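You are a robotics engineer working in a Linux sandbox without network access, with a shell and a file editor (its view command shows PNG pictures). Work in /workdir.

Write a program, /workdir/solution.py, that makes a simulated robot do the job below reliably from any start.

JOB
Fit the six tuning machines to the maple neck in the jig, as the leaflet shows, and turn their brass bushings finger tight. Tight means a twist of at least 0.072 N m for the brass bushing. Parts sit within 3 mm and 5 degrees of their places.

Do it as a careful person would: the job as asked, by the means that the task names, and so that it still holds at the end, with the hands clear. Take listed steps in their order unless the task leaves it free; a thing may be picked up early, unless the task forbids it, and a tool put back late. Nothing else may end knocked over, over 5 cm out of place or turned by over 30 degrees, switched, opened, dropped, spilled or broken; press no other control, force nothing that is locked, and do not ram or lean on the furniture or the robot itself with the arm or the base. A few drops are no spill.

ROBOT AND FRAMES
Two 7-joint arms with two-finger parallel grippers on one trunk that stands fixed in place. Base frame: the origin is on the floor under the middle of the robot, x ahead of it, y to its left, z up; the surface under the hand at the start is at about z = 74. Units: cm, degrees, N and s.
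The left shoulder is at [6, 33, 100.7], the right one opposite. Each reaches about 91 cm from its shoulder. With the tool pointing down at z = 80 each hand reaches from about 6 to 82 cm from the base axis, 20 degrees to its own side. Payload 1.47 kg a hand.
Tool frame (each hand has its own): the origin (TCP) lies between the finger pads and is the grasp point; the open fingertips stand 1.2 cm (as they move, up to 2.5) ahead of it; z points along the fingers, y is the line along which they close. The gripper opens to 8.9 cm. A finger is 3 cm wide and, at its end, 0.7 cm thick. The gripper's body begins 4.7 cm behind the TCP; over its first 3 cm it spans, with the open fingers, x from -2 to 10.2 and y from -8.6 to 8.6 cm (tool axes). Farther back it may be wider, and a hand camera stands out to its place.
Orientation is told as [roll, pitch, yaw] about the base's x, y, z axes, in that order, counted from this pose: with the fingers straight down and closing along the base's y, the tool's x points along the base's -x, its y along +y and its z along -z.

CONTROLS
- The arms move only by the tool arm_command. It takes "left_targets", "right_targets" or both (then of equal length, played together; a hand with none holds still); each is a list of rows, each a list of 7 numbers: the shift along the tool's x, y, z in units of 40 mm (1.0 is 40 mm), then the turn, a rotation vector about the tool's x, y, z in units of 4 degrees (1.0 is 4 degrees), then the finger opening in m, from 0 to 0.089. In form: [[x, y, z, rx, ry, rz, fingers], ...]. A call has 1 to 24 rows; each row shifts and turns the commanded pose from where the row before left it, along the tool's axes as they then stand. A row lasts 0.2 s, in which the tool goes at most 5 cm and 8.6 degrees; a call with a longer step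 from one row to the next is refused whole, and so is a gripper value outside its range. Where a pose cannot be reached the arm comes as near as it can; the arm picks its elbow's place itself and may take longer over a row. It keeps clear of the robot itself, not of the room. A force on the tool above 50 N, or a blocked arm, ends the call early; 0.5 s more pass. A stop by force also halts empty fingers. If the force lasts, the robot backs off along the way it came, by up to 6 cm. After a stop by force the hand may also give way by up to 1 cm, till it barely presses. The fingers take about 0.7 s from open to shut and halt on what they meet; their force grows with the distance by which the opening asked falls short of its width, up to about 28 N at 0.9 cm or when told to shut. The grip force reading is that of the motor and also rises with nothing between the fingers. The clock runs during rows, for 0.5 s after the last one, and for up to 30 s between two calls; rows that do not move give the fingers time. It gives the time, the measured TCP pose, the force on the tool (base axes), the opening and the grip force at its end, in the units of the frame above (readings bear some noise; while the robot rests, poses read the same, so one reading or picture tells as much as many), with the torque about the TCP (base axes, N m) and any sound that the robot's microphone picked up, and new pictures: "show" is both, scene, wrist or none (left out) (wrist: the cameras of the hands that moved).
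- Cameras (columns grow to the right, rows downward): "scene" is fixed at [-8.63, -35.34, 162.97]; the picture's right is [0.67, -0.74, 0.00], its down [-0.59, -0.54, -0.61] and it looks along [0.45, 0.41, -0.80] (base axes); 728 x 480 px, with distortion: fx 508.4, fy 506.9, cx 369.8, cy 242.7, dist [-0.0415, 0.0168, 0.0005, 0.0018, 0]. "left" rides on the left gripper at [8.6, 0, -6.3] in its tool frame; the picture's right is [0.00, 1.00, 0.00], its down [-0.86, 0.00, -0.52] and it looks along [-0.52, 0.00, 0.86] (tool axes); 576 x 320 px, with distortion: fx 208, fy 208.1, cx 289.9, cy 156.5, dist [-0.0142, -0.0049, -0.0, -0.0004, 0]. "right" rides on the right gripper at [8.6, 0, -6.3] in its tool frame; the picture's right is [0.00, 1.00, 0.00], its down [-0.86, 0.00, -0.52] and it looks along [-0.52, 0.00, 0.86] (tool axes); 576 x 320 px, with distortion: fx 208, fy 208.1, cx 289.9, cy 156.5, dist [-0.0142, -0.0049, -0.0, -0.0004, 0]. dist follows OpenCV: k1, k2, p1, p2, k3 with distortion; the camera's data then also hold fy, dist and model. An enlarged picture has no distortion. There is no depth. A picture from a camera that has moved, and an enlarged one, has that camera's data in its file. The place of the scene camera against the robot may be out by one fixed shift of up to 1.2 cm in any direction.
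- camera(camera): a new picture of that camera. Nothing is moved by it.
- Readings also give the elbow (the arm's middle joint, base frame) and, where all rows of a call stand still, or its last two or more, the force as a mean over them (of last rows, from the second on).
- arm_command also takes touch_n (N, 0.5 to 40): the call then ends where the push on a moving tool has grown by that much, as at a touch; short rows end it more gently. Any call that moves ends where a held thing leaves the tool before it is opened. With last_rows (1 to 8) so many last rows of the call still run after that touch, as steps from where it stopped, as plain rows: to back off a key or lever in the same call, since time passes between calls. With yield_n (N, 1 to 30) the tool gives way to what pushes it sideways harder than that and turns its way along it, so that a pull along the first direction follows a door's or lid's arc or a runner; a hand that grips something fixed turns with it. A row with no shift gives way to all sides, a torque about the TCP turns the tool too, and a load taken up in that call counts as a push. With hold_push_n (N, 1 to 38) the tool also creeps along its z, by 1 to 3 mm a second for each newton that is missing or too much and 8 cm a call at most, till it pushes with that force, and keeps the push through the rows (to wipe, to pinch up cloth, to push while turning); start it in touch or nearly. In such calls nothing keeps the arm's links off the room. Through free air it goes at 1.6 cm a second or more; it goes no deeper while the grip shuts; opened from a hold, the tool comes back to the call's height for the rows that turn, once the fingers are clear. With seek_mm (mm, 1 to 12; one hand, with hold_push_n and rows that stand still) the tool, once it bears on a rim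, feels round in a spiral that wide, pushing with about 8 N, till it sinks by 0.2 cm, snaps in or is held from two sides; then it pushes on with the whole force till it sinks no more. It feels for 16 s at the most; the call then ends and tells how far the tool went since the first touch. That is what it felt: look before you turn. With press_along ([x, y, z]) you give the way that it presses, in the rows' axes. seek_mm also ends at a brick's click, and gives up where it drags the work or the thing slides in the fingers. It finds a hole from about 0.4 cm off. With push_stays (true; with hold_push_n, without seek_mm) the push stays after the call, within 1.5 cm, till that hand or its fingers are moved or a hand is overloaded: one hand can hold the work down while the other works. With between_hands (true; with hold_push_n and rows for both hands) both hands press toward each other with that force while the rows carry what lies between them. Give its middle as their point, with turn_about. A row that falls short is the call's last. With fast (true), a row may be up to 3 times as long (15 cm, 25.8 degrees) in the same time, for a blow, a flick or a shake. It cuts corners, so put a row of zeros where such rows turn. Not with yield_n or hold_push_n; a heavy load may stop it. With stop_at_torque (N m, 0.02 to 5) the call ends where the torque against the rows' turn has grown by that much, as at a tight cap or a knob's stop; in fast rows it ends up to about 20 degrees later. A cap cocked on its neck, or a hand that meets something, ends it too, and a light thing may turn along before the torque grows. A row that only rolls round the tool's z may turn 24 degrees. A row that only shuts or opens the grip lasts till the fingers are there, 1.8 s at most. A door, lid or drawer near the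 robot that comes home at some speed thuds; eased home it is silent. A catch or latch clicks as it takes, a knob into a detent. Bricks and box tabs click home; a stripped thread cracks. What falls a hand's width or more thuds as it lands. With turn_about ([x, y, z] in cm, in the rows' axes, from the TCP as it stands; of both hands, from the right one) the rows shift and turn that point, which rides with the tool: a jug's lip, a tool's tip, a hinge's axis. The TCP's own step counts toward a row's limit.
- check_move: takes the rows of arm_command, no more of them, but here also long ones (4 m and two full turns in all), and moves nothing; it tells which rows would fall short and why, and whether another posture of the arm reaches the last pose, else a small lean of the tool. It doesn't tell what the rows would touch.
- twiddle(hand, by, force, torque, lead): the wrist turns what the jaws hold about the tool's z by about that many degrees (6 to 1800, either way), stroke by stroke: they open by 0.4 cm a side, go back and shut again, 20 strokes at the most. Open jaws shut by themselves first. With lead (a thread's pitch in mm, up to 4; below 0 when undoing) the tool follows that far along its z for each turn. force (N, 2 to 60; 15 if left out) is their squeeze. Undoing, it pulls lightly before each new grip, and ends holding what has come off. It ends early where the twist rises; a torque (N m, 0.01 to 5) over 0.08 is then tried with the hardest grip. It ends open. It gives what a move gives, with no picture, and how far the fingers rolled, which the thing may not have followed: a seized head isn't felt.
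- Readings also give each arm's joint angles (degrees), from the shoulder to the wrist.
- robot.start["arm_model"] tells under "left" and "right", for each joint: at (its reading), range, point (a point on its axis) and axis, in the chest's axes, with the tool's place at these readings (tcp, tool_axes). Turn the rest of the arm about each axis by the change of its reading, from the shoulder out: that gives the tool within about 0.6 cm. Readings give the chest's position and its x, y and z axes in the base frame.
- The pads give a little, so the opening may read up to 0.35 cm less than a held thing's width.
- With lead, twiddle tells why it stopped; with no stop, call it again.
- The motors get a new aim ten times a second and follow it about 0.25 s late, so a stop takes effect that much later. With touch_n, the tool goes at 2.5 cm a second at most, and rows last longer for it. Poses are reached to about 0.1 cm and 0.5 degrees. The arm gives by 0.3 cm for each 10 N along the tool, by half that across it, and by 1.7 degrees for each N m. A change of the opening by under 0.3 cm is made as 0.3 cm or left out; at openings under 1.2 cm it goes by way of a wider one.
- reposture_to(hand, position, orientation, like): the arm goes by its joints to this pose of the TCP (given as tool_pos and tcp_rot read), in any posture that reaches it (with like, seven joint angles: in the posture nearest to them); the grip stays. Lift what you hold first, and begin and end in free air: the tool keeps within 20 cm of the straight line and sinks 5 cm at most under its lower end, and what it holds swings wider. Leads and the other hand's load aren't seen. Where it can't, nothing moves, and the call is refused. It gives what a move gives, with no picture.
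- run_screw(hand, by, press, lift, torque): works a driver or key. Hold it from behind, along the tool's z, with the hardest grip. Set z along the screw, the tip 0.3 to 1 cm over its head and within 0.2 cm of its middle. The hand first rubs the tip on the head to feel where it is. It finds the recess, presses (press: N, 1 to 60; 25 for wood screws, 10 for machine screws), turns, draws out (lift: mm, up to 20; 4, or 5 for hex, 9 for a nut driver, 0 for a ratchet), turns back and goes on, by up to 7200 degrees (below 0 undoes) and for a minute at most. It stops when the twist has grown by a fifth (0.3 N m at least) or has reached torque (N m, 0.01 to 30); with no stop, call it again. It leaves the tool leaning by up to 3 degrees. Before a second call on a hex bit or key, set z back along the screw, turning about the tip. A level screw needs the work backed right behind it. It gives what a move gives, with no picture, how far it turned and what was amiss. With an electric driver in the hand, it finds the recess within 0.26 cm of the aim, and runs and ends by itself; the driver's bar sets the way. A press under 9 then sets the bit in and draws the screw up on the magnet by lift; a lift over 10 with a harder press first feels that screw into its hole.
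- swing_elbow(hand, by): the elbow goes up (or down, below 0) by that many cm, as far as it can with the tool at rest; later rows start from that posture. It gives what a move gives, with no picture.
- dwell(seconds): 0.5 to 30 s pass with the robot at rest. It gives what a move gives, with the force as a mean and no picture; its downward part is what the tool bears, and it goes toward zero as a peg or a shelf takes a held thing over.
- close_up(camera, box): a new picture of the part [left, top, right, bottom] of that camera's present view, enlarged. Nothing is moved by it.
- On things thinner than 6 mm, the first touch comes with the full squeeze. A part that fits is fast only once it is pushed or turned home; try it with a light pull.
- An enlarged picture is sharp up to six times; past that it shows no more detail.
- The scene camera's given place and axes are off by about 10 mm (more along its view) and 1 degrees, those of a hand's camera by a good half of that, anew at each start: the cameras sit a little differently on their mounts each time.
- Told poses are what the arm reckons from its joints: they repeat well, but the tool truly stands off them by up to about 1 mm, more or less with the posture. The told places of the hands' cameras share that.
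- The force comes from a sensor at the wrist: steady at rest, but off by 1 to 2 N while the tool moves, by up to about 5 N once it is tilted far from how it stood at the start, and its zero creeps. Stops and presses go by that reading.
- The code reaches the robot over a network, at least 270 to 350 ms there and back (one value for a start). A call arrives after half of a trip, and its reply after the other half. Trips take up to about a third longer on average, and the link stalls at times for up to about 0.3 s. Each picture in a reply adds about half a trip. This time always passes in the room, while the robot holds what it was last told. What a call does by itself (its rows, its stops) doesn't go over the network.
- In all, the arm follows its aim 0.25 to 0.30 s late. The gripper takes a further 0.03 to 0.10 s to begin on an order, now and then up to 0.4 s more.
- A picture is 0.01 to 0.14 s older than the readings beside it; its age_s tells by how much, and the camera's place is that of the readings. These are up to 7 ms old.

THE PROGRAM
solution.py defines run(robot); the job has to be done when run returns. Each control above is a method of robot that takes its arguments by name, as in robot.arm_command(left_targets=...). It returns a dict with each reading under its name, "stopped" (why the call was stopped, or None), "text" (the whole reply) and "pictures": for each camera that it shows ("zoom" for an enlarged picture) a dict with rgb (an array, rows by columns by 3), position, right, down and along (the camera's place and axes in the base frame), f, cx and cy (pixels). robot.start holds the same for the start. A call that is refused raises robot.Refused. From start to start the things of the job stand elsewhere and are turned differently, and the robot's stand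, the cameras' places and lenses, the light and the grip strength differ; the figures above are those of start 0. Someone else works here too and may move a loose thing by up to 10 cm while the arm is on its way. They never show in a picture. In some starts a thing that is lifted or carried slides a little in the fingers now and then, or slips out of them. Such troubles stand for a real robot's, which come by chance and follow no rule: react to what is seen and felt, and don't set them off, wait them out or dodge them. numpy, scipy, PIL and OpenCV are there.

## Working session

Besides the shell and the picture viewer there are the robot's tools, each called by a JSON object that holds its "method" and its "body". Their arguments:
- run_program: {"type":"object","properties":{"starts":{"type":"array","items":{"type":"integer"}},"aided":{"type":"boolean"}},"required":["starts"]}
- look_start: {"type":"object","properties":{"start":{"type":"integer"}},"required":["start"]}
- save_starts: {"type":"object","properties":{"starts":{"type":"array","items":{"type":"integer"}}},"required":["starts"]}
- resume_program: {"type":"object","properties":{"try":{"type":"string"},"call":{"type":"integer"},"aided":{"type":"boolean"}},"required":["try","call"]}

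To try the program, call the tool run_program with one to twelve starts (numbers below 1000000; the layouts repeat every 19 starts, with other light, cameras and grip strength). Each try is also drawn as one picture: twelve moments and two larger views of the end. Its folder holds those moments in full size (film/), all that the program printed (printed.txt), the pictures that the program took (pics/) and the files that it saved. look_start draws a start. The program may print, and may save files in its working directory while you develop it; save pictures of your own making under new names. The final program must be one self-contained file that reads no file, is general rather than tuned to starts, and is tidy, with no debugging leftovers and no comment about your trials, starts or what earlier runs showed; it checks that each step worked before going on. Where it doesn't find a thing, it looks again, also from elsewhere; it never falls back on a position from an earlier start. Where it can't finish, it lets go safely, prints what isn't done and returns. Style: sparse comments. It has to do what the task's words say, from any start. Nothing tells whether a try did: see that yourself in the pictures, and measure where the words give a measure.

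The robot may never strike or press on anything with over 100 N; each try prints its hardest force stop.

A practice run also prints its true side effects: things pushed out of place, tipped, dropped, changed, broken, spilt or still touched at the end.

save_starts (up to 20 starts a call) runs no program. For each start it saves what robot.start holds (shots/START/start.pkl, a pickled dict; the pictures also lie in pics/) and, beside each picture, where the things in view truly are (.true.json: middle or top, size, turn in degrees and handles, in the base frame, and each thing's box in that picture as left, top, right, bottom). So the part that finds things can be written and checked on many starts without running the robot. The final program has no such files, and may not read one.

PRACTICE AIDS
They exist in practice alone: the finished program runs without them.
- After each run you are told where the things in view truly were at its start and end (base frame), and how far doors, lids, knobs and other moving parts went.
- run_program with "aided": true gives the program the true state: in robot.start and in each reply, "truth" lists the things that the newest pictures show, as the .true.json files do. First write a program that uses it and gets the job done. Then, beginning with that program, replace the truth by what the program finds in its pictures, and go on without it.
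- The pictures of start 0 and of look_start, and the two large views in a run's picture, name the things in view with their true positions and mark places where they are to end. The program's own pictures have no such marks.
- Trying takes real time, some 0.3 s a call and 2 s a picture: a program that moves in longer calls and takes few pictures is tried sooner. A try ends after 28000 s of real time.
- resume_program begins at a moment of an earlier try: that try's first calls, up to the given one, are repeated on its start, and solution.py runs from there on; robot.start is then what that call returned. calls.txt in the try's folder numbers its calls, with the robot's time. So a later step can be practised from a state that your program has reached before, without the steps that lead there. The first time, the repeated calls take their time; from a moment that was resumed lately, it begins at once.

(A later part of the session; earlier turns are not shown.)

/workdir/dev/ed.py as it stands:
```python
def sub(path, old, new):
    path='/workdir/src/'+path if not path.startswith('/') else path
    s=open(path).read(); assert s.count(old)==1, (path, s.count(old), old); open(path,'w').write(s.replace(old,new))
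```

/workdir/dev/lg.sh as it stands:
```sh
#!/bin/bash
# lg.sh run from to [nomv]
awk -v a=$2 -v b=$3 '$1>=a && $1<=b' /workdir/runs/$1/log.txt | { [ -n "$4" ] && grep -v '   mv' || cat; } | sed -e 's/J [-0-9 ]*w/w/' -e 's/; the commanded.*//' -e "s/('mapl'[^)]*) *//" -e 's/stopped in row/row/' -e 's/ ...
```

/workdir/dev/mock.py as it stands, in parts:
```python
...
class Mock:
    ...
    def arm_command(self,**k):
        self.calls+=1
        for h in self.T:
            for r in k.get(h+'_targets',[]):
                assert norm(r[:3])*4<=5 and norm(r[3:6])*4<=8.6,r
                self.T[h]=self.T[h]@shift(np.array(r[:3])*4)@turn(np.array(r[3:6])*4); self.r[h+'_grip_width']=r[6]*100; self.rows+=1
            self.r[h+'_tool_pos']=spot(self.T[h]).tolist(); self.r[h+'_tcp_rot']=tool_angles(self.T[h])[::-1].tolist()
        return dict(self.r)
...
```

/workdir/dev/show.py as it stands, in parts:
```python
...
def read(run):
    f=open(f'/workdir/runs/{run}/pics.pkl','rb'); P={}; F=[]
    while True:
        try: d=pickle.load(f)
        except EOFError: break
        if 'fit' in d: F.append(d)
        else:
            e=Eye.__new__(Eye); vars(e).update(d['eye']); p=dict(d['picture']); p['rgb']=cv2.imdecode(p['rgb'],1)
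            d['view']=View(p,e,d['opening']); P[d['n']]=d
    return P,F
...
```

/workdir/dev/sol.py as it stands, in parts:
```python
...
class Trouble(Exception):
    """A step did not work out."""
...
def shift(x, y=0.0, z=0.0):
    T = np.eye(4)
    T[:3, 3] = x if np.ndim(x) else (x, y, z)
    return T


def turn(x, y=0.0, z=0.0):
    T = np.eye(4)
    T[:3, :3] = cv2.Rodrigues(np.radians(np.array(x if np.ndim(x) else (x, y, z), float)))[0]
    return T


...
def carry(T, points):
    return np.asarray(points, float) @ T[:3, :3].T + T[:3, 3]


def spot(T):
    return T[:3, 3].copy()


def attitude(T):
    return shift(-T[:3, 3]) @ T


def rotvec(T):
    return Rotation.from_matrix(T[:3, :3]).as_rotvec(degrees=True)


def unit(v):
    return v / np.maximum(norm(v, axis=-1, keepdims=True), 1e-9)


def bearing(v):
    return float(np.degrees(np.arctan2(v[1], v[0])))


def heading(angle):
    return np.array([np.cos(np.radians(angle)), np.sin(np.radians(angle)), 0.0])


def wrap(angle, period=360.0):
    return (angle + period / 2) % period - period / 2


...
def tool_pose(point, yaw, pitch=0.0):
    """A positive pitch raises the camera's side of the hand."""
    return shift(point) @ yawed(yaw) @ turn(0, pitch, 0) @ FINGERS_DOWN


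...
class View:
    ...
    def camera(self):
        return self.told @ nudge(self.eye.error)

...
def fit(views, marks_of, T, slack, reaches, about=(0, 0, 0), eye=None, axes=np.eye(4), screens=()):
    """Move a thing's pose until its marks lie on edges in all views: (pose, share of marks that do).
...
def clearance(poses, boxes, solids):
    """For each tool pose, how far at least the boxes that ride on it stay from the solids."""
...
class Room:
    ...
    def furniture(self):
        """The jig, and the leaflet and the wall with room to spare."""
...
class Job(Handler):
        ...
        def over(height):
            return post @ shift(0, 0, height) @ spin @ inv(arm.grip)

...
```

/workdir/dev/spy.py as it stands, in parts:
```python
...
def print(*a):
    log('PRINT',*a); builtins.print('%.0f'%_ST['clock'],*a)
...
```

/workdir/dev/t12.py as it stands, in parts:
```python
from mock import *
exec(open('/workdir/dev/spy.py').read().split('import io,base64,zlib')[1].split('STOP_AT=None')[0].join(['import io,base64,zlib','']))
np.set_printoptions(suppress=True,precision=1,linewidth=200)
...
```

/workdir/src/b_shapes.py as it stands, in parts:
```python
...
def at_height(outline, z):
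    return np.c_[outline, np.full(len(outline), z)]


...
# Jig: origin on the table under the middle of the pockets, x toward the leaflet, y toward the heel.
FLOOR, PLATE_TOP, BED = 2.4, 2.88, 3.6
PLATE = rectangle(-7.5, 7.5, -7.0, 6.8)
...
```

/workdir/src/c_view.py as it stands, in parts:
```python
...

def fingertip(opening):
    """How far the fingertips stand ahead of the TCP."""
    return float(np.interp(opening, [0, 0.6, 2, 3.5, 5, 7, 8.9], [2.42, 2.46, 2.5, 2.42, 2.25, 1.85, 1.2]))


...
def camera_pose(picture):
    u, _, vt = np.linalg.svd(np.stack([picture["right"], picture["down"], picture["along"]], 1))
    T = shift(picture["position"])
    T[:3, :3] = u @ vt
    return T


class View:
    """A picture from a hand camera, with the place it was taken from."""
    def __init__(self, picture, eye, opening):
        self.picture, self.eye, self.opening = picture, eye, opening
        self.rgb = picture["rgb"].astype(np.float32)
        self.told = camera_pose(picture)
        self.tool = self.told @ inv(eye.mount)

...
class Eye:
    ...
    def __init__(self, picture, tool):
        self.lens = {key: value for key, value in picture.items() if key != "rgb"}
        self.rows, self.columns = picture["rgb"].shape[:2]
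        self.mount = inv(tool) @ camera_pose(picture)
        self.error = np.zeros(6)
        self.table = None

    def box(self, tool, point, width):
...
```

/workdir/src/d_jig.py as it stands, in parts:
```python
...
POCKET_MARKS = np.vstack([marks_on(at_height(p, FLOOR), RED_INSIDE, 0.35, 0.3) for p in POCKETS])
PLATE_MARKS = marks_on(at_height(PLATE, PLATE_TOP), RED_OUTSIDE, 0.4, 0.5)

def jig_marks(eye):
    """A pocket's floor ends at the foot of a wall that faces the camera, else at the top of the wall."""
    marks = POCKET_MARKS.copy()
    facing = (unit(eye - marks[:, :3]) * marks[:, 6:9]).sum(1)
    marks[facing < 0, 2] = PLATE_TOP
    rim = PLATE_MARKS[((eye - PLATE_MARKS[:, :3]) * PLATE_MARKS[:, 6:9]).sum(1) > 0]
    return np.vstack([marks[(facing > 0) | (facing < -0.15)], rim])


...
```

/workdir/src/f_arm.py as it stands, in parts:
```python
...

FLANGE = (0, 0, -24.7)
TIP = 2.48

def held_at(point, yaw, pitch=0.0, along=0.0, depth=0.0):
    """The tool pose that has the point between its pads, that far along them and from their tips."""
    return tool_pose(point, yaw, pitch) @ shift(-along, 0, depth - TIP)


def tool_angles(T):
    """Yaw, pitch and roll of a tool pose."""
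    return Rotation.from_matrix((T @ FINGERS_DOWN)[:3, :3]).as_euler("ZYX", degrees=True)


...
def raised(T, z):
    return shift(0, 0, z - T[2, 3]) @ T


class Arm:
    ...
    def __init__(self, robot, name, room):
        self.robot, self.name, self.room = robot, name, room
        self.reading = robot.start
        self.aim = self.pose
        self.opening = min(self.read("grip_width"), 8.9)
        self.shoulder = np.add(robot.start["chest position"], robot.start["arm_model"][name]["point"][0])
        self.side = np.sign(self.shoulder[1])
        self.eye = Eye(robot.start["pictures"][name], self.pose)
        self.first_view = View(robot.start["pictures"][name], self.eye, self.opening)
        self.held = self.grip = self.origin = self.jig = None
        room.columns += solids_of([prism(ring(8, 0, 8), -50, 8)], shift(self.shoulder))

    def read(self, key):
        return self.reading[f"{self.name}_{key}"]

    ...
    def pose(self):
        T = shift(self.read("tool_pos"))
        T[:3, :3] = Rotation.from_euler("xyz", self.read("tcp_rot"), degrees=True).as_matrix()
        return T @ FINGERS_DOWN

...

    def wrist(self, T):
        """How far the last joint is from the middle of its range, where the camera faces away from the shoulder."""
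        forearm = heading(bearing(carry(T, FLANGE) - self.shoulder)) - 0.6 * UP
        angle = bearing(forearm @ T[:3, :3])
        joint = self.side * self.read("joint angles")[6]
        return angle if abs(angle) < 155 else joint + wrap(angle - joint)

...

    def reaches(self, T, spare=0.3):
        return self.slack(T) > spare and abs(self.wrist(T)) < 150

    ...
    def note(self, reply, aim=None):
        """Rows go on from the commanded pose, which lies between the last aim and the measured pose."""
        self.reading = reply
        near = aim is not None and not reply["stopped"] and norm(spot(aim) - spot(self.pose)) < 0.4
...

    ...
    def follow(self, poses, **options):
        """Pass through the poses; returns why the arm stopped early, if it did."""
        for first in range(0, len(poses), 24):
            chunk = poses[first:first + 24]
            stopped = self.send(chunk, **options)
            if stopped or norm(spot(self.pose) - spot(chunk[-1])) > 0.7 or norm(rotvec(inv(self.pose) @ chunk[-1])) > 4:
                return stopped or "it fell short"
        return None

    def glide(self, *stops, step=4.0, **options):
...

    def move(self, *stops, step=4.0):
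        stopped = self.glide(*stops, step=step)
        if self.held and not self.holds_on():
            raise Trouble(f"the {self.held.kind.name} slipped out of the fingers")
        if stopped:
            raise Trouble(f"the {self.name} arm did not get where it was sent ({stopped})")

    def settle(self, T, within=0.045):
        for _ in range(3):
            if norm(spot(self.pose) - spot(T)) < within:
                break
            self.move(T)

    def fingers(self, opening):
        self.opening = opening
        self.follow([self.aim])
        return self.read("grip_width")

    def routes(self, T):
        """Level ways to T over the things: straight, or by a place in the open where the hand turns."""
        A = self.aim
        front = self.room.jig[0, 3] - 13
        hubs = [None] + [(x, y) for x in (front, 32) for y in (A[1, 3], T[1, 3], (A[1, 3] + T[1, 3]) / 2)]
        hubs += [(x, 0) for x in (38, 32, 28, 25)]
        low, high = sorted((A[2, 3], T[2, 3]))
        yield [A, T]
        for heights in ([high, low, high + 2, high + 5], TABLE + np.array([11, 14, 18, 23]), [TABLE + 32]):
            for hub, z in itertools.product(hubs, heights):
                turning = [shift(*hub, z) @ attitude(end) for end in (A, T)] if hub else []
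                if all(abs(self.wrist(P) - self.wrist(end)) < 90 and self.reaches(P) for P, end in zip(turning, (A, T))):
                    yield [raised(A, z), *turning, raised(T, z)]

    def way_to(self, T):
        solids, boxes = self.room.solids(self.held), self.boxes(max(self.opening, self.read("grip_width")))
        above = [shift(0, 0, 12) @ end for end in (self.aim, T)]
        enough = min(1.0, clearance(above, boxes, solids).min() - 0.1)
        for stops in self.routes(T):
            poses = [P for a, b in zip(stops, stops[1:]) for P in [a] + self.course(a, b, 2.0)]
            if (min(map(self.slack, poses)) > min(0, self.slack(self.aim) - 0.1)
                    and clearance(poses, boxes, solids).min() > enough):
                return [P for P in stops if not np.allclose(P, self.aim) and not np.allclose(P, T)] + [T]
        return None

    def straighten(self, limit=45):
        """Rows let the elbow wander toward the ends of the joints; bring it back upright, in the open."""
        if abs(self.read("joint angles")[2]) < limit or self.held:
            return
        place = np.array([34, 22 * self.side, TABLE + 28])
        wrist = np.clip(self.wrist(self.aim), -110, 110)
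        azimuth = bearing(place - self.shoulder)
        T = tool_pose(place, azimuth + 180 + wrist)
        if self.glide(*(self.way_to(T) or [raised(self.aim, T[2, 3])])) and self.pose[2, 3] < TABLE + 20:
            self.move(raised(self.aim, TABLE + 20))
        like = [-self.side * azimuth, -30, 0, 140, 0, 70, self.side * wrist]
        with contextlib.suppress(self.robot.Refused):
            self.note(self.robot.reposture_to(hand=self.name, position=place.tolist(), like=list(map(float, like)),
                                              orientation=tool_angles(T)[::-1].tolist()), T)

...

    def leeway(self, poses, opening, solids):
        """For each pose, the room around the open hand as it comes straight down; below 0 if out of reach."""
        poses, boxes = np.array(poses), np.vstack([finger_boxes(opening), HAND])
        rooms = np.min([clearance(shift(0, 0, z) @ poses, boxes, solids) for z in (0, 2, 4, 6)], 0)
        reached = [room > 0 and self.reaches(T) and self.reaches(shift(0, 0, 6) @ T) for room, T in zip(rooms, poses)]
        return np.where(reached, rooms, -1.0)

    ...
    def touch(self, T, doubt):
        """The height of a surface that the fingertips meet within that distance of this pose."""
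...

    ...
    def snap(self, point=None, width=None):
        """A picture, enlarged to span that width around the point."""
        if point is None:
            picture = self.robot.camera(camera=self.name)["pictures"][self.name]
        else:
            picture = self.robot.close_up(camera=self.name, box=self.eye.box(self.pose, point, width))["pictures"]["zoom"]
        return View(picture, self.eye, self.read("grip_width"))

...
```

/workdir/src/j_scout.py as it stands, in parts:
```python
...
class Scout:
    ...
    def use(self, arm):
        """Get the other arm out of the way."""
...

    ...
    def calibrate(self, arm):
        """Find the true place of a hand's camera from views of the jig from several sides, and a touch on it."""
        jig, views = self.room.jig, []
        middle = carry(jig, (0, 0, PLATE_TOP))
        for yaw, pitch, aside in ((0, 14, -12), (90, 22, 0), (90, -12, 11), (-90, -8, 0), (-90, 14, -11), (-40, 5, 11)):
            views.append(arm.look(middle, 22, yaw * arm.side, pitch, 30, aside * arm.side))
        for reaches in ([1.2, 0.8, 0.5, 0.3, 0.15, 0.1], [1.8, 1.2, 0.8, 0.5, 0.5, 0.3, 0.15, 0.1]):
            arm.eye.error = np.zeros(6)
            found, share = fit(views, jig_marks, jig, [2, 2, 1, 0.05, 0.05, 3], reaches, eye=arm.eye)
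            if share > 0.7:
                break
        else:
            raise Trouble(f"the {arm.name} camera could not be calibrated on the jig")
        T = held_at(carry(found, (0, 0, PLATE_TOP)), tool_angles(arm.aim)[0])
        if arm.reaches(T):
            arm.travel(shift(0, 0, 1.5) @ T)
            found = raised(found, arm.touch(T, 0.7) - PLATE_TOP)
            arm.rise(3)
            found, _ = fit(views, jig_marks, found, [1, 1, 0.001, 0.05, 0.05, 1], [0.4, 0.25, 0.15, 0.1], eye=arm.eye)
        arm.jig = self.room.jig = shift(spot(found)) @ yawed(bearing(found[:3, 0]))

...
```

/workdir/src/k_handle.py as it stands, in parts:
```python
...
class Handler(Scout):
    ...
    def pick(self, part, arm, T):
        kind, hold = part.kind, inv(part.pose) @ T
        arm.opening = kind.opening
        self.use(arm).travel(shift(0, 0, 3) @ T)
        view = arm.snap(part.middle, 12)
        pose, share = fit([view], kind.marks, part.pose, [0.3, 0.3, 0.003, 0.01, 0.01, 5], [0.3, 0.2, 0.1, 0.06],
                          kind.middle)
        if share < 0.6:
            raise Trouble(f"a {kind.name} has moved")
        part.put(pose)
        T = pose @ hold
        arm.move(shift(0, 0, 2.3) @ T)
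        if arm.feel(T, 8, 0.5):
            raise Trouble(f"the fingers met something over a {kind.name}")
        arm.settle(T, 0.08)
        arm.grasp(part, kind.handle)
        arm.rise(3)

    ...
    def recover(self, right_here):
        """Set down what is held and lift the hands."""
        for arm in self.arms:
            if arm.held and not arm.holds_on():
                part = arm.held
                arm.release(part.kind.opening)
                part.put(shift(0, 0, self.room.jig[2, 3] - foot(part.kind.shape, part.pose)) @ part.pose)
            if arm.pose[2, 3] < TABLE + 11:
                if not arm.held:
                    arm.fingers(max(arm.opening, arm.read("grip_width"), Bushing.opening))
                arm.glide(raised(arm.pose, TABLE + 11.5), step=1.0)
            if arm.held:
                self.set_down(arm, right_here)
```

```bash
cd /workdir && dev/lg.sh 018_start0 590 712 | cut -c1-170; grep -E ' (68[0-9]|69[0-9]|70[0-5])\.[0-9] ' runs/018_start0/calls.txt | tr '\n' ';'
```

```text
 590 mv r [ 42.98 -17.46 85.6 ] [154.9 0.1 0. ] u-48 w 7.96 F [-0.7, -0.4, 0.4] M [0.07, -0.08, 0.01] miss [ 0.04 0.07 -0.02] 
 590 pic 103 inspect
 590 identify bushing [102, 103] 0.98 [ 41.71 -16.59 74.17] y170.4 t0.6 foot 74.16
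 593 mv r [ 41.7 -16.6 80.06] [155.3 -0.1 -0.2] u-49 w 2.32 F [-1.0, -0.5, 0.2] M [0.06, -0.14, 0.01] miss [-0.01 -0. -0.01] 
 593 pic 104 pick
 593 fit pick [104] 1.00 [ 41.71 -16.61 74.17] y171.6 t0.0 d [-0. -0.01 -0. ] [-0. 0. 1.2]
 594 mv r [ 41.76 -16.61 79.44] [156.6 -0.2 0.1] u-48 w 2.32 F [-0.8, -0.4, 0.6] M [0.05, -0.11, 0.01] miss [0.05 0. 0.07] 
 596 mv r [ 41.74 -16.62 77.02] [156.5 -0.2 0.1] u-48 w 2.32 F [-0.3, -0.3, 1.0] M [0.03, -0.04, 0.01] miss [ 0.03 -0.01 -0.05] 
 598 mv r [ 41.71 -16.63 77.03] [156.6 0. -0.3] u-48 w 1.45 F [-0.6, -0.4, 0.5] M [0.05, -0.09, 0.01] miss [-0.01 -0.01 -0.01] 
 599 mv r [ 41.68 -16.63 80.1 ] [156.6 -0.1 0. ] u-48 w 1.45 F [-0.9, -0.5, 0.5] M [0.05, -0.13, 0.0] miss [-0.04 -0.01 0.06] 
 602 mv r [45.68 6.97 84.68] [179.8 0.2 -0.4] u-45 w 1.45 F [-0.4, -0.4, 0.5] M [0.05, -0.05, 0.0] miss [ 0.06 0.04 -0.15] 
 602 truth ('bras', [45.7, 7.0, 82.5], -69.0, 0)
 602 pic 105 start_bushing
 602 fit gauge [105] 1.00 [45.69 6.95 81.84] y-160.7 t0.5 d [-0.03 -0.01 0. ] [-0.1 0.1 -4.6]
 602 fit start_bushing [105] 0.59 [45.59 6.97 77.77] y0.0 t0.0 d [-0.02 0.03 0. ] [ 0. -0. 0.]
 603 mv r [45.65 6.94 83.57] [175.5 0.1 -0.2] u-50 w 1.45 F [-0.5, -0.7, 0.1] M [0.11, -0.09, 0.0] miss [ 0.02 -0.01 -0.01] 
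 607 mv r [45.59 6.94 81.75] [175.5 0.1 -0.2] u-50 w 1.45 F [-0.8, -0.4, 0.8] M [0.07, -0.07, 0.0] miss [-0.04 -0.01 0.27] ["row 14 (right hand): the force on the tool ch
 608 mv r [45.59 6.94 81.75] [175.5 0.1 -0.2] u-50 w 2.37 F [-0.6, -0.6, 0.8] M [0.07, -0.07, 0.0] miss [0. 0. 0.] 
 609 mv r [45.65 6.93 84.76] [175.5 0.1 -0.3] u-50 w 2.37 F [-0.6, -0.5, 0.5] M [0.06, -0.1, 0.0] miss [ 0.06 -0.01 0.01] 
 610 mv r [45.65 6.97 84.85] [175.5 0.1 -0.2] u-50 w 2.37 F [-0.9, -0.3, 0.3] M [0.04, -0.13, 0.0] miss [ 0.06 -0. 0. ] 
 610 truth ('bras', [45.6, 7.0, 79.5], -73.0, 0)
 610 pic 106 sight_bushing
 610 fit <genexpr> [106] 1.00 [45.59 6.96 78.89] y-162.7 t0.1 d [ 0. -0.02 -0.03] [0.1 0. 2.3]
 610 fit <genexpr> [106] 1.00 [45.59 6.96 78.89] y-162.6 t0.0 d [-0. -0.02 -0.03] [ 0. 0. -17.6]
 610 fit <genexpr> [106] 1.00 [45.59 6.95 78.89] y-103.4 t0.2 d [ 0. -0.02 -0.03] [ 0. 0.2 21.6]
 612 mv r [45.57 7.01 82.14] [175.5 -0.3 0.2] u-50 w 2.37 F [-0.9, -0.5, 0.6] M [0.08, -0.13, -0.01] miss [-0.02 0.04 -0.01] 
 615 mv r [45.59 7.03 81.52] [175.5 -0.3 0.1] u-50 w 2.37 F [-0.9, -0.7, 0.9] M [0.06, -0.1, 0.01] miss [-0. 0.06 0.37] ["row 9 (right hand): the force on the tool change
 616 mv r [45.56 7.03 82.01] [175.5 -0.3 0.1] u-50 w 2.37 F [-0.4, -0.4, 0.4] M [0.04, -0.06, 0.0] miss [-0.03 0. -0.01] 
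 618 mv r [45.6 6.93 82.31] [-42.7 0.2 0.2] u92 w 2.37 F [-0.5, -0.6, 0.1] M [0.08, -0.07, 0.0] miss [ 0.01 -0.04 0.01] 
 623 mv r [45.59 6.93 82.22] [115.2 -0.1 -0.3] u-110 w 1.2 F [-0.3, 0.0, 0.4] M [0.07, -0.09, 0.01] miss [-0.01 -0.02 -0.09] 
 626 mv r [45.52 6.98 82.36] [-4.5 0. -0.1] u130 w 2.23 F [-0.6, -0.4, 0.4] M [0.05, -0.1, 0.0] miss [-0.07 0.01 0.12] 
 630 mv r [45.6 6.95 82.32] [115.3 0.1 -0.1] u-110 w 1.2 F [0.4, -1.8, 0.3] M [-0.01, -0.15, 0.0] miss [ 0.04 -0.03 0.02] 
 634 mv r [45.62 7.02 82.11] [-4.6 0. -0.1] u130 w 2.23 F [-0.5, -0.9, 0.3] M [0.12, -0.07, -0.01] miss [ 0.03 0.05 -0.07] 
 639 mv r [45.58 6.99 82.07] [115.4 -0.1 0. ] u-110 w 1.2 F [-0.4, -0.1, 0.2] M [0.06, -0.09, 0.0] miss [-0.03 -0.01 -0.07] 
 644 mv r [45.55 6.93 82.14] [-4.6 0. 0. ] u130 w 2.23 F [-0.6, -0.2, 0.3] M [0.03, -0.09, 0.0] miss [-0.04 -0.04 0.03] 
 648 mv r [45.58 6.93 82.08] [115.4 -0.1 -0.1] u-110 w 1.2 F [-0.5, 0.3, -0.1] M [-0.01, -0.13, -0.01] miss [ 0.01 -0.02 -0.05] 
 653 mv r [45.61 6.99 82.07] [-4.7 0.2 -0.2] u130 w 2.23 F [-1.1, -0.6, 0.4] M [0.07, -0.16, 0.01] miss [0.02 0.02 0.03] 
 657 mv r [45.58 6.97 82.06] [115.5 -0.1 0. ] u-110 w 1.2 F [-0.5, 0.2, 0.5] M [0.08, -0.14, 0.0] miss [-0.02 -0.01 0. ] 
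 661 mv r [45.58 6.96 81.97] [-4.7 0. 0.2] u130 w 2.23 F [-0.9, -0.4, 0.5] M [0.04, -0.12, 0.0] miss [-0.01 -0.01 -0.01] 
 666 mv r [45.57 6.95 81.97] [115.2 -0.1 -0.1] u-110 w 1.2 F [-0.6, 0.2, -0.5] M [0.08, -0.17, 0.02] miss [-0.02 -0.02 -0. ] 
 670 mv r [45.57 7.02 81.91] [-5. -0.1 -0.2] u129 w 2.23 F [-0.8, -0.3, 0.4] M [0.03, -0.13, 0.01] miss [-0.02 0.05 -0. ] 
 674 mv r [45.56 6.98 81.93] [115.3 0.3 0. ] u-110 w 1.2 F [-0.7, -0.5, 0.2] M [0.11, -0.18, 0.0] miss [-0.02 -0.02 0.02] 
 679 mv r [45.6 6.97 81.84] [-4.6 -0.2 -0. ] u130 w 2.23 F [-0.9, -0.7, 0.5] M [0.09, -0.13, 0.01] miss [ 0.01 -0. -0. ] 
 683 mv r [45.56 6.96 81.85] [115.6 -0.2 -0.1] u-110 w 1.2 F [-0.7, 0.3, -0.2] M [0.08, -0.16, 0.02] miss [-0.04 -0.01 0.01] 
 687 mv r [45.58 6.97 81.83] [-4.3 0.1 0. ] u130 w 2.23 F [-1.3, -0.3, 0.0] M [0.04, -0.19, 0.0] miss [-0.01 -0. 0.05] 
 691 mv r [45.56 6.99 81.81] [115. -0.2 0.1] u-110 w 1.2 F [-0.5, -0.3, 0.1] M [0.1, -0.1, 0.01] miss [-0.03 0.02 0.01] 
 695 mv r [45.66 6.97 81.67] [-4.7 -0.2 -0. ] u130 w 2.23 F [-0.9, -0.9, 0.2] M [0.12, -0.12, 0.0] miss [ 0.07 -0. -0.07] 
 697 mv r [45.61 6.97 81.66] [-56.2 0. -0.3] u79 w 1.2 F [-1.1, -0.8, 0.7] M [0.1, -0.15, -0.06] miss [-0.02 -0. -0.05] ['row 5 (right hand): the torque grew by the amoun
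 699 mv r [45.59 6.99 81.68] [-58. 0.1 -0.3] u77 w 1.2 F [-0.9, -0.3, 0.4] M [0.03, -0.14, -0.06] miss [-0.02 0.02 0.02] ['row 4 (right hand): the torque grew by the amou
 700 mv r [45.59 6.99 81.68] [-58.4 0.1 -0.3] u76 w 1.2 F [-0.8, -0.6, 0.5] M [0.06, -0.11, 0.01] miss [0. 0. 0.] ['row 3 (right hand): the torque grew by the amount aske
 702 mv r [45.59 6.98 81.68] [-60.7 0.1 -0.3] u74 w 1.2 F [-0.8, -0.7, 0.3] M [0.12, -0.1, -0.07] miss [ 0. -0.01 0. ] ['row 4 (right hand): the torque grew by the amount
 703 mv r [45.59 6.98 81.68] [-61.1 0.1 -0.3] u74 w 1.2 F [-0.7, -1.1, 0.5] M [0.16, -0.09, -0.07] miss [0. 0. 0.] ['row 3 (right hand): the torque grew by the amount ask
 705 mv r [45.56 6.99 81.75] [-0.8 0. -0.2] u134 w 2.32 F [-0.9, -0.7, 0.4] M [0.08, -0.14, 0.0] miss [-0.03 0.02 0.01] 
 706 mv r [45.56 7. 81.75] [-2.5 0.1 -0.1] u132 w 1.2 F [-2.0, -0.6, 0.2] M [0.12, -0.19, -0.03] miss [-0.02 0.02 0.01] ['row 3 (right hand): the torque grew by the amoun
 708 mv r [45.58 7. 81.76] [-4.8 0.1 -0.1] u130 w 1.2 F [-1.3, -0.8, 0.2] M [0.09, -0.15, -0.03] miss [0.02 0. 0.01] ['row 4 (right hand): the torque grew by the amount a
 709 mv r [45.58 7. 81.76] [-5.6 0.1 -0.1] u129 w 1.2 F [-1.1, -1.0, 0.2] M [0.13, -0.16, 0.0] miss [0. 0. 0.] ['row 3 (right hand): the torque grew by the amount asked
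 711 mv r [45.59 7. 81.76] [-6.6 0.1 -0.1] u128 w 1.2 F [-1.2, -0.9, 0.4] M [0.11, -0.18, -0.02] miss [0.01 0. 0. ] ['row 4 (right hand): the torque grew by the amount as
 712 mv r [45.6 6.99 81.76] [-7.7 0.1 -0.1] u127 w 1.2 F [-0.8, -0.4, 0.0] M [0.06, -0.15, 0.02] miss [ 0.01 -0.01 0. ] ['row 3 (right hand): the torque grew by the amoun
396 683.3 s arm_command;397 687.0 s arm_command;398 690.8 s arm_command;399 695.2 s arm_command;400 697.2 s arm_command;401 698.9 s arm_command;402 700.2 s arm_command;403 701.7 s arm_command;404 703.0 s arm_command;405 705.0 s arm_command;
```

```bash
cd /workdir && cat > solution.py <<'E'
import numpy as np
def run(robot):
    def truth():
        t=robot.camera(camera='right')['truth']
        return [(a['name'][0],a['yaw']) for a in t if abs(a['centre'][1]-6.8)<1 and a['centre'][0]>44 and a['name'][0] in 'tb']
    def show(tag,r,t=False):
        print(tag,r['clock'],r['right_tool_pos'][2],r['right_tcp_rot'][2],r['right_grip_width'],r['right_finger_force'],r['right_wrist_torque'][2],[l[:50] for l in r['text'].split('\n') if not l.startswith(('left','right','chest','clock'))] or '',truth() if t else '')
        return r
    def roll(a,w,n=1,**k): return robot.arm_command(right_targets=[[0,0,0,0,0,a/4/n,w]]*n,**k)
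    show('start',robot.start,1)
    show('open',roll(0,0.023),1)
    show('tw',robot.twiddle(hand='right',by=60,force=15,torque=0.11,lead=1),1)
    show('open',roll(0,0.023))
    show('shut',roll(0,0.006),1)
    for k in range(16): show('step',roll(2,0.006),1)
    show('open',roll(0,0.023),1)
E
```

```text
(no output)
```

{"method": "resume_program", "body": {"try": "018_start0", "call": 400, "aided": true}}

```text
start 0: the program ran to its end; ended at 723 s after 42 calls; force stops 0; side effects: none; picture: runs/023_start0/film.png
truly, at the start (base frame, cm): maple neck middle [30.7, 23.9, 75.4], turned -93.0 degrees; tuning machine middle [38.6, -10.4, 75.9], turned 80.0 degrees; tuning machine middle [23.8, -32.4, 75.9], turned 95.0 degrees; tuning machine middle [66.8, -18.4, 75.9], turned 140.0 degrees; tuning machine middle [54.3, -31.7, 75.9], turned -34.0 degrees; tuning machine middle [57.4, -8.9, 75.9], turned 169.0 degrees; tuning machine middle [50.5, -15.1, 75.9], turned 114.0 degrees; brass bushing middle [42.7, -33.1, 74.7], turned 171.0 degrees; brass bushing middle [41.7, -16.6, 74.7], turned -98.0 degrees; brass bushing middle [22.4, -4.9, 74.7], turned -60.0 degrees; brass bushing middle [42.1, -27.1, 74.7], turned 109.0 degrees; brass bushing middle [23.0, 13.6, 74.7], turned 94.0 degrees; brass bushing middle [42.1, -20.3, 74.7], turned -83.0 degrees; leaflet middle [63.5, 23.2, 87.3], turned -88.0 degrees; small peg board middle [28.5, -16.0, 74.9], turned -90.0 degrees
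truly, at the end (base frame, cm): maple neck middle [31.1, 23.9, 75.4], turned -94.0 degrees; tuning machine middle [47.1, 6.7, 78.3], turned -90.0 degrees; tuning machine middle [23.8, -32.4, 75.9], turned 95.0 degrees; tuning machine middle [47.1, -0.9, 78.3], turned -89.0 degrees; tuning machine middle [40.2, 11.1, 76.9], turned -87.0 degrees; tuning machine middle [47.1, 3.0, 78.3], turned -89.0 degrees; tuning machine middle [39.9, -0.4, 78.3], turned 89.0 degrees; brass bushing middle [42.7, -33.1, 74.7], turned 171.0 degrees; brass bushing middle [52.8, 14.9, 74.7], turned 144.0 degrees; brass bushing middle [22.4, -4.9, 74.7], turned -60.0 degrees; brass bushing middle [42.1, -27.1, 74.7], turned 109.0 degrees; brass bushing middle [23.0, 13.6, 74.7], turned 94.0 degrees; leaflet middle [63.5, 23.2, 87.3], turned -88.0 degrees; small peg board middle [28.5, -16.0, 74.9], turned -90.0 degrees
start 688.5 82.56 115.2 0.55 0.8 0.0  [('t', -91.0)]
open 690.2 82.46 115.4 2.28 0.0 0.0  [('t', -91.0)]
tw 693.3 82.66 115.4 0.0 22.8 0.01 ['fingers rolled: 0.0', 'strokes: 0', 'stopped: the jaws are shut, and hold nothing'] [('t', -90.0)]
open 695.0 82.87 115.4 2.28 0.1 0.01  
shut 696.2 82.61 115.4 0.6 0.1 0.02  [('t', -90.0)]
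step 697.7 82.63 113.4 0.6 0.1 0.01  [('t', -90.0)]
step 699.2 82.65 111.3 0.6 0.0 0.0  [('t', -90.0)]
step 700.7 82.65 109.1 0.6 0.0 0.0  [('t', -90.0)]
step 702.2 82.65 107.0 0.6 0.1 0.01  [('t', -90.0)]
step 703.7 82.65 105.3 0.6 0.1 0.02  [('t', -90.0)]
step 705.2 82.65 103.0 0.6 0.1 0.0  [('t', -90.0)]
step 706.7 82.66 101.5 0.6 0.1 0.0  [('t', -90.0)]
step 708.2 82.66 99.2 0.6 0.1 -0.01  [('t', -90.0)]
step 709.7 82.68 97.2 0.6 0.0 0.01  [('t', -90.0)]
step 711.2 82.68 95.2 0.6 0.1 0.01  [('t', -90.0)]
step 712.7 82.68 93.4 0.6 0.1 0.01  [('t', -90.0)]
step 714.3 82.68 91.1 0.6 0.0 0.0  [('t', -90.0)]
step 715.8 82.68 89.1 0.6 0.0 0.01  [('t', -90.0)]
step 717.3 82.68 87.1 0.6 0.0 0.0  [('t', -90.0)]
step 718.8 82.69 85.1 0.6 0.1 0.0  [('t', -90.0)]
step 720.2 82.68 83.3 0.6 0.1 0.0  [('t', -90.0)]
open 721.9 82.68 83.3 2.28 0.2 0.0  [('t', -90.0)]
```

```bash
cd /workdir && cp -r src bak/src_018 && cd dev && cat > /tmp/p1.py <<'E'
import sys; sys.path.insert(0,'/workdir/dev')
from ed import sub
# plate heights
sub('b_shapes.py','FLOOR, PLATE_TOP, BED = 2.4, 2.88, 3.6','FLOOR, CHAMFER, PLATE_TOP, BED = 2.4, 2.88, 3.0, 3.6')
sub('d_jig.py','at_height(PLATE, PLATE_TOP)','at_height(PLATE, CHAMFER)')
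sub('d_jig.py','marks[facing < 0, 2] = PLATE_TOP','marks[facing < 0, 2] = CHAMFER')
# camera mount
sub('c_view.py','''def fingertip(opening):''','''CAMERA = (8.6, 0, -6.3)


def fingertip(opening):''')
sub('c_view.py','self.told = camera_pose(picture)','self.told = shift(-eye.offset) @ camera_pose(picture)')
sub('c_view.py','''        self.mount = inv(tool) @ camera_pose(picture)
        self.error = np.zeros(6)
        self.table = None
''','''        self.mount = shift(CAMERA) @ attitude(inv(tool) @ camera_pose(picture))
        self.offset = picture["position"] - carry(tool, CAMERA)
        self.error = np.zeros(6)
        self.table = None

    def compare(self, picture, tool):
        """Keep a running mean of how far the told places of camera and tool disagree."""
        self.offset = 0.8 * self.offset + 0.2 * (picture["position"] - carry(tool, CAMERA))
''')
sub('f_arm.py','''        return View(picture, self.eye, self.read("grip_width"))''','''        self.eye.compare(picture, self.pose)
        return View(picture, self.eye, self.read("grip_width"))''')
# arm kinematics
s=open('/workdir/src/f_arm.py').read()
a=s.index('    def wrist(self, T):'); b=s.index('    def reaches(self')
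s=s[:a]+'''    def forearm(self, T):
        """With the elbow up: the distance from shoulder to wrist, the forearm's direction and the elbow's axis."""
        flange, axis = carry(T, FLANGE) - self.shoulder, T[:3, 2]
        wrist = flange - 7.6 * unit(flange - (flange @ axis) * axis)
        stretch, hinge = norm(wrist), heading(bearing(flange) + 90)
        dip = np.degrees(np.arccos(min((FOREARM ** 2 + stretch ** 2 - UPPER_ARM ** 2) / (2 * FOREARM * stretch), 1)))
        return stretch, carry(turn(hinge * (dip + 12.75)), unit(wrist)), hinge

    def wrist(self, T):
        """How far the last joint is from the middle of its range, where the camera faces away from the shoulder."""
        angle = bearing(self.forearm(T)[1] @ T[:3, :3])
        joint = self.side * self.read("joint angles")[6]
        return angle if abs(angle) < 155 else joint + wrap(angle - joint)

    def slack(self, T):
        """About how many cm of reach are left at this pose: outward, inward, or till the wrist flips over."""
        stretch, forearm, hinge = self.forearm(T)
        bend = np.cross(forearm, T[:3, 2]) @ hinge
        return min(64.6 - stretch, stretch - 13.8, norm((carry(T, FLANGE) - self.shoulder)[:2]) - 15, 20 * (bend - 0.2))

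'''+s[b:]
s=s.replace('''FLANGE = (0, 0, -24.7)
TIP = 2.48''','''UPPER_ARM, FOREARM, FLANGE, TIP = 29.8, 35.1, (0, 0, -24.7), 2.48''')
a=s.index('    def settle(self'); b=s.index('    def fingers(self')
s=s[:a]+s[b:]
a=s.index('    def routes(self'); b=s.index('    def way_to(self')
s=s[:a]+'''    def lifted(self, T, z):
        """The pose at that height, or as near below it as the arm reaches."""
        while z > T[2, 3] + 1 and self.slack(raised(T, z)) < 0.3:
            z -= 1
        return raised(T, z)

    def drawn_in(self, T, reach, z):
        way = (carry(T, FLANGE) - self.shoulder) * (1, 1, 0)
        return shift(unit(way) * min(reach - norm(way), 0)) @ raised(T, z)

    def routes(self, T):
        """Ways to T over the things: straight, drawn toward the shoulder, or by a place in the open."""
        A = self.aim
        low, high = sorted((A[2, 3], T[2, 3]))
        yield [A, T]
        for heights in ([high, low, high + 2, high + 5], TABLE + np.array([11, 14, 18, 23]), [TABLE + 32]):
            middles = [(z, []) for z in heights]
            middles += [(z, [self.drawn_in(end, reach, z) for end in (A, T)])
                        for reach in (55, 45, 36, 29) for z in heights]
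            middles += [(z, [shift(x, y, z) @ attitude(end) for end in (A, T)])
                        for x in (38, 32, 28, 25) for y in (0, (A[1, 3] + T[1, 3]) / 2) for z in heights]
            for z, middle in middles:
                if all(abs(self.wrist(P) - self.wrist(end)) < 90 and self.reaches(P, 0, 158) for P, end in zip(middle, (A, T))):
                    yield [self.lifted(A, z), *middle, self.lifted(T, z)]

'''+s[b:]
s=s.replace('''    def reaches(self, T, spare=0.3):
        return self.slack(T) > spare and abs(self.wrist(T)) < 150''','''    def reaches(self, T, spare=0.3, twist=150):
        return self.slack(T) > spare and abs(self.wrist(T)) < twist''')
s=s.replace('''            if (min(map(self.slack, poses)) > min(0, self.slack(self.aim) - 0.1)
                    and clearance(poses, boxes, solids).min() > enough):''','''            if clearance(poses, boxes, solids).min() > enough and all(self.slack(P) > least for P in poses):''')
s=s.replace('''        enough = min(1.0, clearance(above, boxes, solids).min() - 0.1)
''','''        enough = min(1.0, clearance(above, boxes, solids).min() - 0.1)
        least = min(0, self.slack(self.aim) - 0.1)
''')
a=s.index('    def straighten(self'); b=s.index('    def leeway(self')
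s=s[:a]+'''    def rest_pose(self, x, y, wrist=0):
        place = np.array([x, y * self.side, TABLE + 29])
        return tool_pose(place, bearing(place - self.shoulder) + 180 + wrist)

    def reposture(self, T):
        """Go to a pose in the open by the joints, with the elbow upright."""
        like = [-self.side * bearing(spot(T) - self.shoulder), -30, 0, 140, 0, 70, self.side * self.wrist(T)]
        with contextlib.suppress(self.robot.Refused):
            self.note(self.robot.reposture_to(hand=self.name, position=spot(T).tolist(), like=list(map(float, like)),
                                              orientation=tool_angles(T)[::-1].tolist()), T)
            self.cramped = False

    def straighten(self):
        """Rows let the joints wander toward their ends; when they have, start afresh."""
        _, _, elbow, _, twist, bend, _ = self.read("joint angles")
        if self.cramped or abs(elbow) > 50 or abs(twist) > 95 or bend < 0:
            if self.held is None or self.held.kind is not Neck:
                T = self.rest_pose(34, 22, np.clip(self.wrist(self.aim), -110, 110))
                if self.glide(*(self.way_to(T) or [self.lifted(self.aim, T[2, 3])])):
                    self.glide(raised(self.aim, max(self.aim[2, 3], TABLE + 20)))
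                if self.pose[2, 3] > TABLE + 17:
                    self.reposture(T)

    def travel(self, T, step=4.0):
        self.straighten()
        stops = self.way_to(T)
        if stops is None:
            raise Trouble(f"no free way for the {self.name} arm")
        self.move(*stops, step=step)

    def park(self):
        T = self.rest_pose(28, 45)
        if norm(spot(self.pose) - spot(T)) > 1:
            self.travel(T)
            if abs(self.read("joint angles")[2]) > 15:
                self.reposture(T)

'''+s[b:]
s=s.replace('''        self.held = self.grip = self.origin = self.jig = None
''','''        self.held = self.grip = self.origin = self.jig = None
        self.cramped = True
''')
s=s.replace('''            if stopped or norm(spot(self.pose) - spot(chunk[-1])) > 0.7 or norm(rotvec(inv(self.pose) @ chunk[-1])) > 4:
                return stopped or "it fell short"
''','''            if stopped:
                return stopped
            if norm(spot(self.pose) - spot(chunk[-1])) > 0.7 or norm(rotvec(inv(self.pose) @ chunk[-1])) > 4:
                self.cramped = True
                return "it fell short"
''')
open('/workdir/src/f_arm.py','w').write(s)
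E
python3 /tmp/p1.py; grep -h -o "\['[^]]*\]" ../runs/018_start*/log.txt | sed -e 's/[0-9.]\+/N/g' | cut -c1-200 | sort | uniq -c | sort -rn | head -20
```

```text
    608 ['stopped in row N (right hand): the torque grew by the amount asked; the commanded pose is now the measured one']
     84 ['stopped in row N (left hand): the torque grew by the amount asked; the commanded pose is now the measured one']
     11 ['left hand out of reach, approached as far as the arm can: row N (row N: joint N, N at its end (N is at the shoulder); short by N cm and N degrees)']
      3 ['stopped in row N (right hand): the held thing left the tool; the commanded pose is now the measured one']
```

```bash
cd /workdir/dev && cat > /tmp/p2.py <<'E'
import sys; sys.path.insert(0,'/workdir/dev')
from ed import sub
sub('f_arm.py','''        self.cramped = True
        room.columns''','''        self.cramped = False
        room.columns''')
sub('j_scout.py','''        T = held_at(carry(found, (0, 0, PLATE_TOP)), tool_angles(arm.aim)[0])
        if arm.reaches(T):
            arm.travel(shift(0, 0, 1.5) @ T)
            found = raised(found, arm.touch(T, 0.7) - PLATE_TOP)
''','''        poses = [held_at(carry(found, (0, 0, PLATE_TOP)), tool_angles(arm.aim)[0] + angle)
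                 for angle in sorted(range(-180, 180, 30), key=abs)]
        free = arm.leeway(shift(0, 0, 1) @ np.array(poses), arm.opening, self.room.furniture()) > 0.25
        if free.any():
            T = poses[free.argmax()]
            arm.travel(shift(0, 0, 1.5) @ T)
            found = raised(found, arm.touch(T, 0.9) - PLATE_TOP)
''')
sub('j_scout.py','''        for arm in self.arms:
            self.use(arm).opening = 2.2
            arm.straighten(limit=0)
            self.calibrate(arm)
''','''        for arm in self.arms:
            arm.opening = 2.2
            arm.park()
        for arm in self.arms:
            self.calibrate(self.use(arm))
''')
sub('k_handle.py','''        arm.settle(T, 0.08)
''','')
E
python3 /tmp/p2.py; sed -i 's/arm.settle(/arm.move(/; s/\(arm.move(shift(0, 0, 4.6) @ bed @ inv(arm.grip)\), 0.1)/\1)/' ../src/l_job.py; ./build.sh
sed -i "s/d\['view'\]=View(p,e,d\['opening'\])/vars(e).setdefault('offset',np.zeros(3)); d['view']=View(p,e,d['opening'])/" show.py
cat > t13.py <<'E'
from show import *
np.set_printoptions(suppress=True,precision=2,linewidth=200)
def best(v,kind,T,slack,reaches,axes,ds):
    return max((fit([v],kind.marks,shift(d*v.tool[:3,0]*(1,1,0))@T,slack,reaches,kind.middle,axes=axes) for d in ds),key=lambda f:f[1])
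for run in ('018_start3','018_start0','018_start8','018_start1'):
    P,F=read(run); o={'pick':[],'gauge':[]}
    for f in F:
        if f['fit'] in('gauge','pick') and P[f['views'][-1]]['truth']:
            d=P[f['views'][-1]]; c=carry(f['P'],(0.25,1.5,1.9)); v=d['view']
            t=[t for t in d['truth'] if t['name'][0]=='t' and norm(np.array(t['centre'])-c)<0.6]
            if not t: continue
            e=lambda p:'%.1f(%.2f)'%(wrap(bearing(p[0][:3,0])-t[0]['yaw']),p[1])
            if f['fit']=='pick': r=best(v,Tuner,f['T'],[0.3,0.3,0.003,0.01,0.01,1],[0.3,0.2,0.1,0.06],np.eye(4),(0,-.15,.15))
            else: r=best(v,Tuner,f['T'],[0.2,0.1,0.004,0.3,1.0,4],[0.25,0.15,0.1,0.06],v.tool,(0,-.15,.15))
            o[f['fit']].append(e((f['P'],f['share']))+'>'+e(r))
    for k in o: print(run,k,*o[k])
E
python3 t13.py
```

```text
018_start3 pick -1.5(0.97)>-1.5(0.97) -0.3(0.98)>-0.3(0.98) -0.7(0.95)>-0.7(0.95) 0.2(1.00)>0.2(1.00) -0.9(1.00)>-0.8(1.00) 0.4(0.97)>0.5(0.99) 0.8(0.84)>-0.1(0.99)
018_start3 gauge -1.9(0.94)>-1.5(0.98) -0.8(0.98)>-0.8(0.98) -0.2(0.94)>-0.3(0.94) 0.3(0.98)>0.3(0.98) -0.8(0.93)>-0.8(0.93) -0.9(1.00)>-0.9(1.00) -0.4(0.98)>-0.4(0.98) -0.8(1.00)>-0.8(1.00) -0.4(0.98)>-0.5(0.98) 0.4(0.90)>0.4(0.90) 0.9(0.85)>0.8(0.88) -0.8(1.00)>-0.8(1.00) -0.7(0.94)>-0.7(0.94)
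018_start0 pick 1.0(0.92)>1.0(0.92) 0.2(0.93)>-0.2(0.95) -0.8(0.96)>-0.8(0.96) 0.8(0.92)>0.7(0.95) 0.4(0.94)>0.3(0.94) 3.5(0.85)>-0.5(0.88) -1.1(0.96)>-1.1(0.96) -1.1(0.93)>-1.1(0.93) 3.0(0.80)>-1.4(0.95) -0.8(0.97)>-0.8(0.97) 0.3(0.96)>0.4(0.96)
018_start0 gauge 0.6(0.95)>0.7(0.95) 0.0(0.96)>0.0(0.96) -1.5(0.90)>-1.5(0.92) -0.6(0.92)>-0.6(0.92) 1.6(0.94)>1.6(0.94) 2.0(0.92)>2.0(0.92) 2.0(0.92)>2.0(0.92) 2.0(0.92)>2.0(0.92) -0.4(0.84)>-0.4(0.86) 0.6(0.85)>0.5(0.85) -0.8(0.97)>-0.8(0.97) -0.8(0.97)>-0.7(0.97) 3.3(0.87)>3.0(0.84) 3.8(0.75)>3.6(0.80) 4.5(0.85)>4.3(0.87) 3.3(0.84)>3.0(0.86) -1.2(0.98)>-1.2(0.98) -1.0(0.95)>-1.0(0.95) 1.3(0.83)>1.3(0.83) 1.6(0.76)>1.6(0.76)
018_start8 pick 0.4(1.00)>0.3(1.00) -0.6(1.00)>-0.6(1.00) 0.8(0.97)>0.8(0.97) 0.9(1.00)>0.9(1.00) 0.3(1.00)>0.3(1.00) 0.1(0.99)>0.1(0.99) -0.0(0.99)>-0.0(0.99)
018_start8 gauge 0.2(0.98)>0.2(0.98) 0.1(0.97)>0.1(0.97) 0.4(0.95)>0.4(0.95) 0.5(0.97)>0.5(0.97) 0.0(0.98)>0.0(0.98) -0.1(0.97)>-0.1(0.97) -1.0(0.98)>-1.0(0.98) -0.8(0.98)>-0.8(0.98) 1.0(0.89)>1.0(0.89) 0.2(0.84)>0.2(0.84) -0.1(0.98)>-0.1(0.98) 0.0(0.97)>0.0(0.97)
018_start1 pick -0.6(0.91)>-0.6(0.91) -0.9(0.99)>-0.9(0.97) 0.7(0.99)>0.6(0.99) -0.8(0.97)>-0.8(0.99) 0.8(0.97)>0.7(0.96) -0.7(0.91)>-0.9(0.99) -0.0(0.99)>-0.0(1.00)
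018_start1 gauge -0.8(0.89)>-0.8(0.89) -0.2(0.96)>-0.3(0.96) -0.4(0.86)>-0.4(0.86) -1.0(0.98)>-1.0(1.00) 1.3(0.94)>1.3(0.94) 0.6(0.94)>0.6(0.94) -1.4(0.95)>-1.3(0.94) -0.8(0.98)>-0.8(0.98) -0.5(0.93)>-0.5(0.95) -0.7(0.95)>-0.7(0.95) -0.4(0.93)>-0.3(0.95) 1.8(0.86)>1.8(0.86) 1.3(0.78)>1.2(0.78)
```

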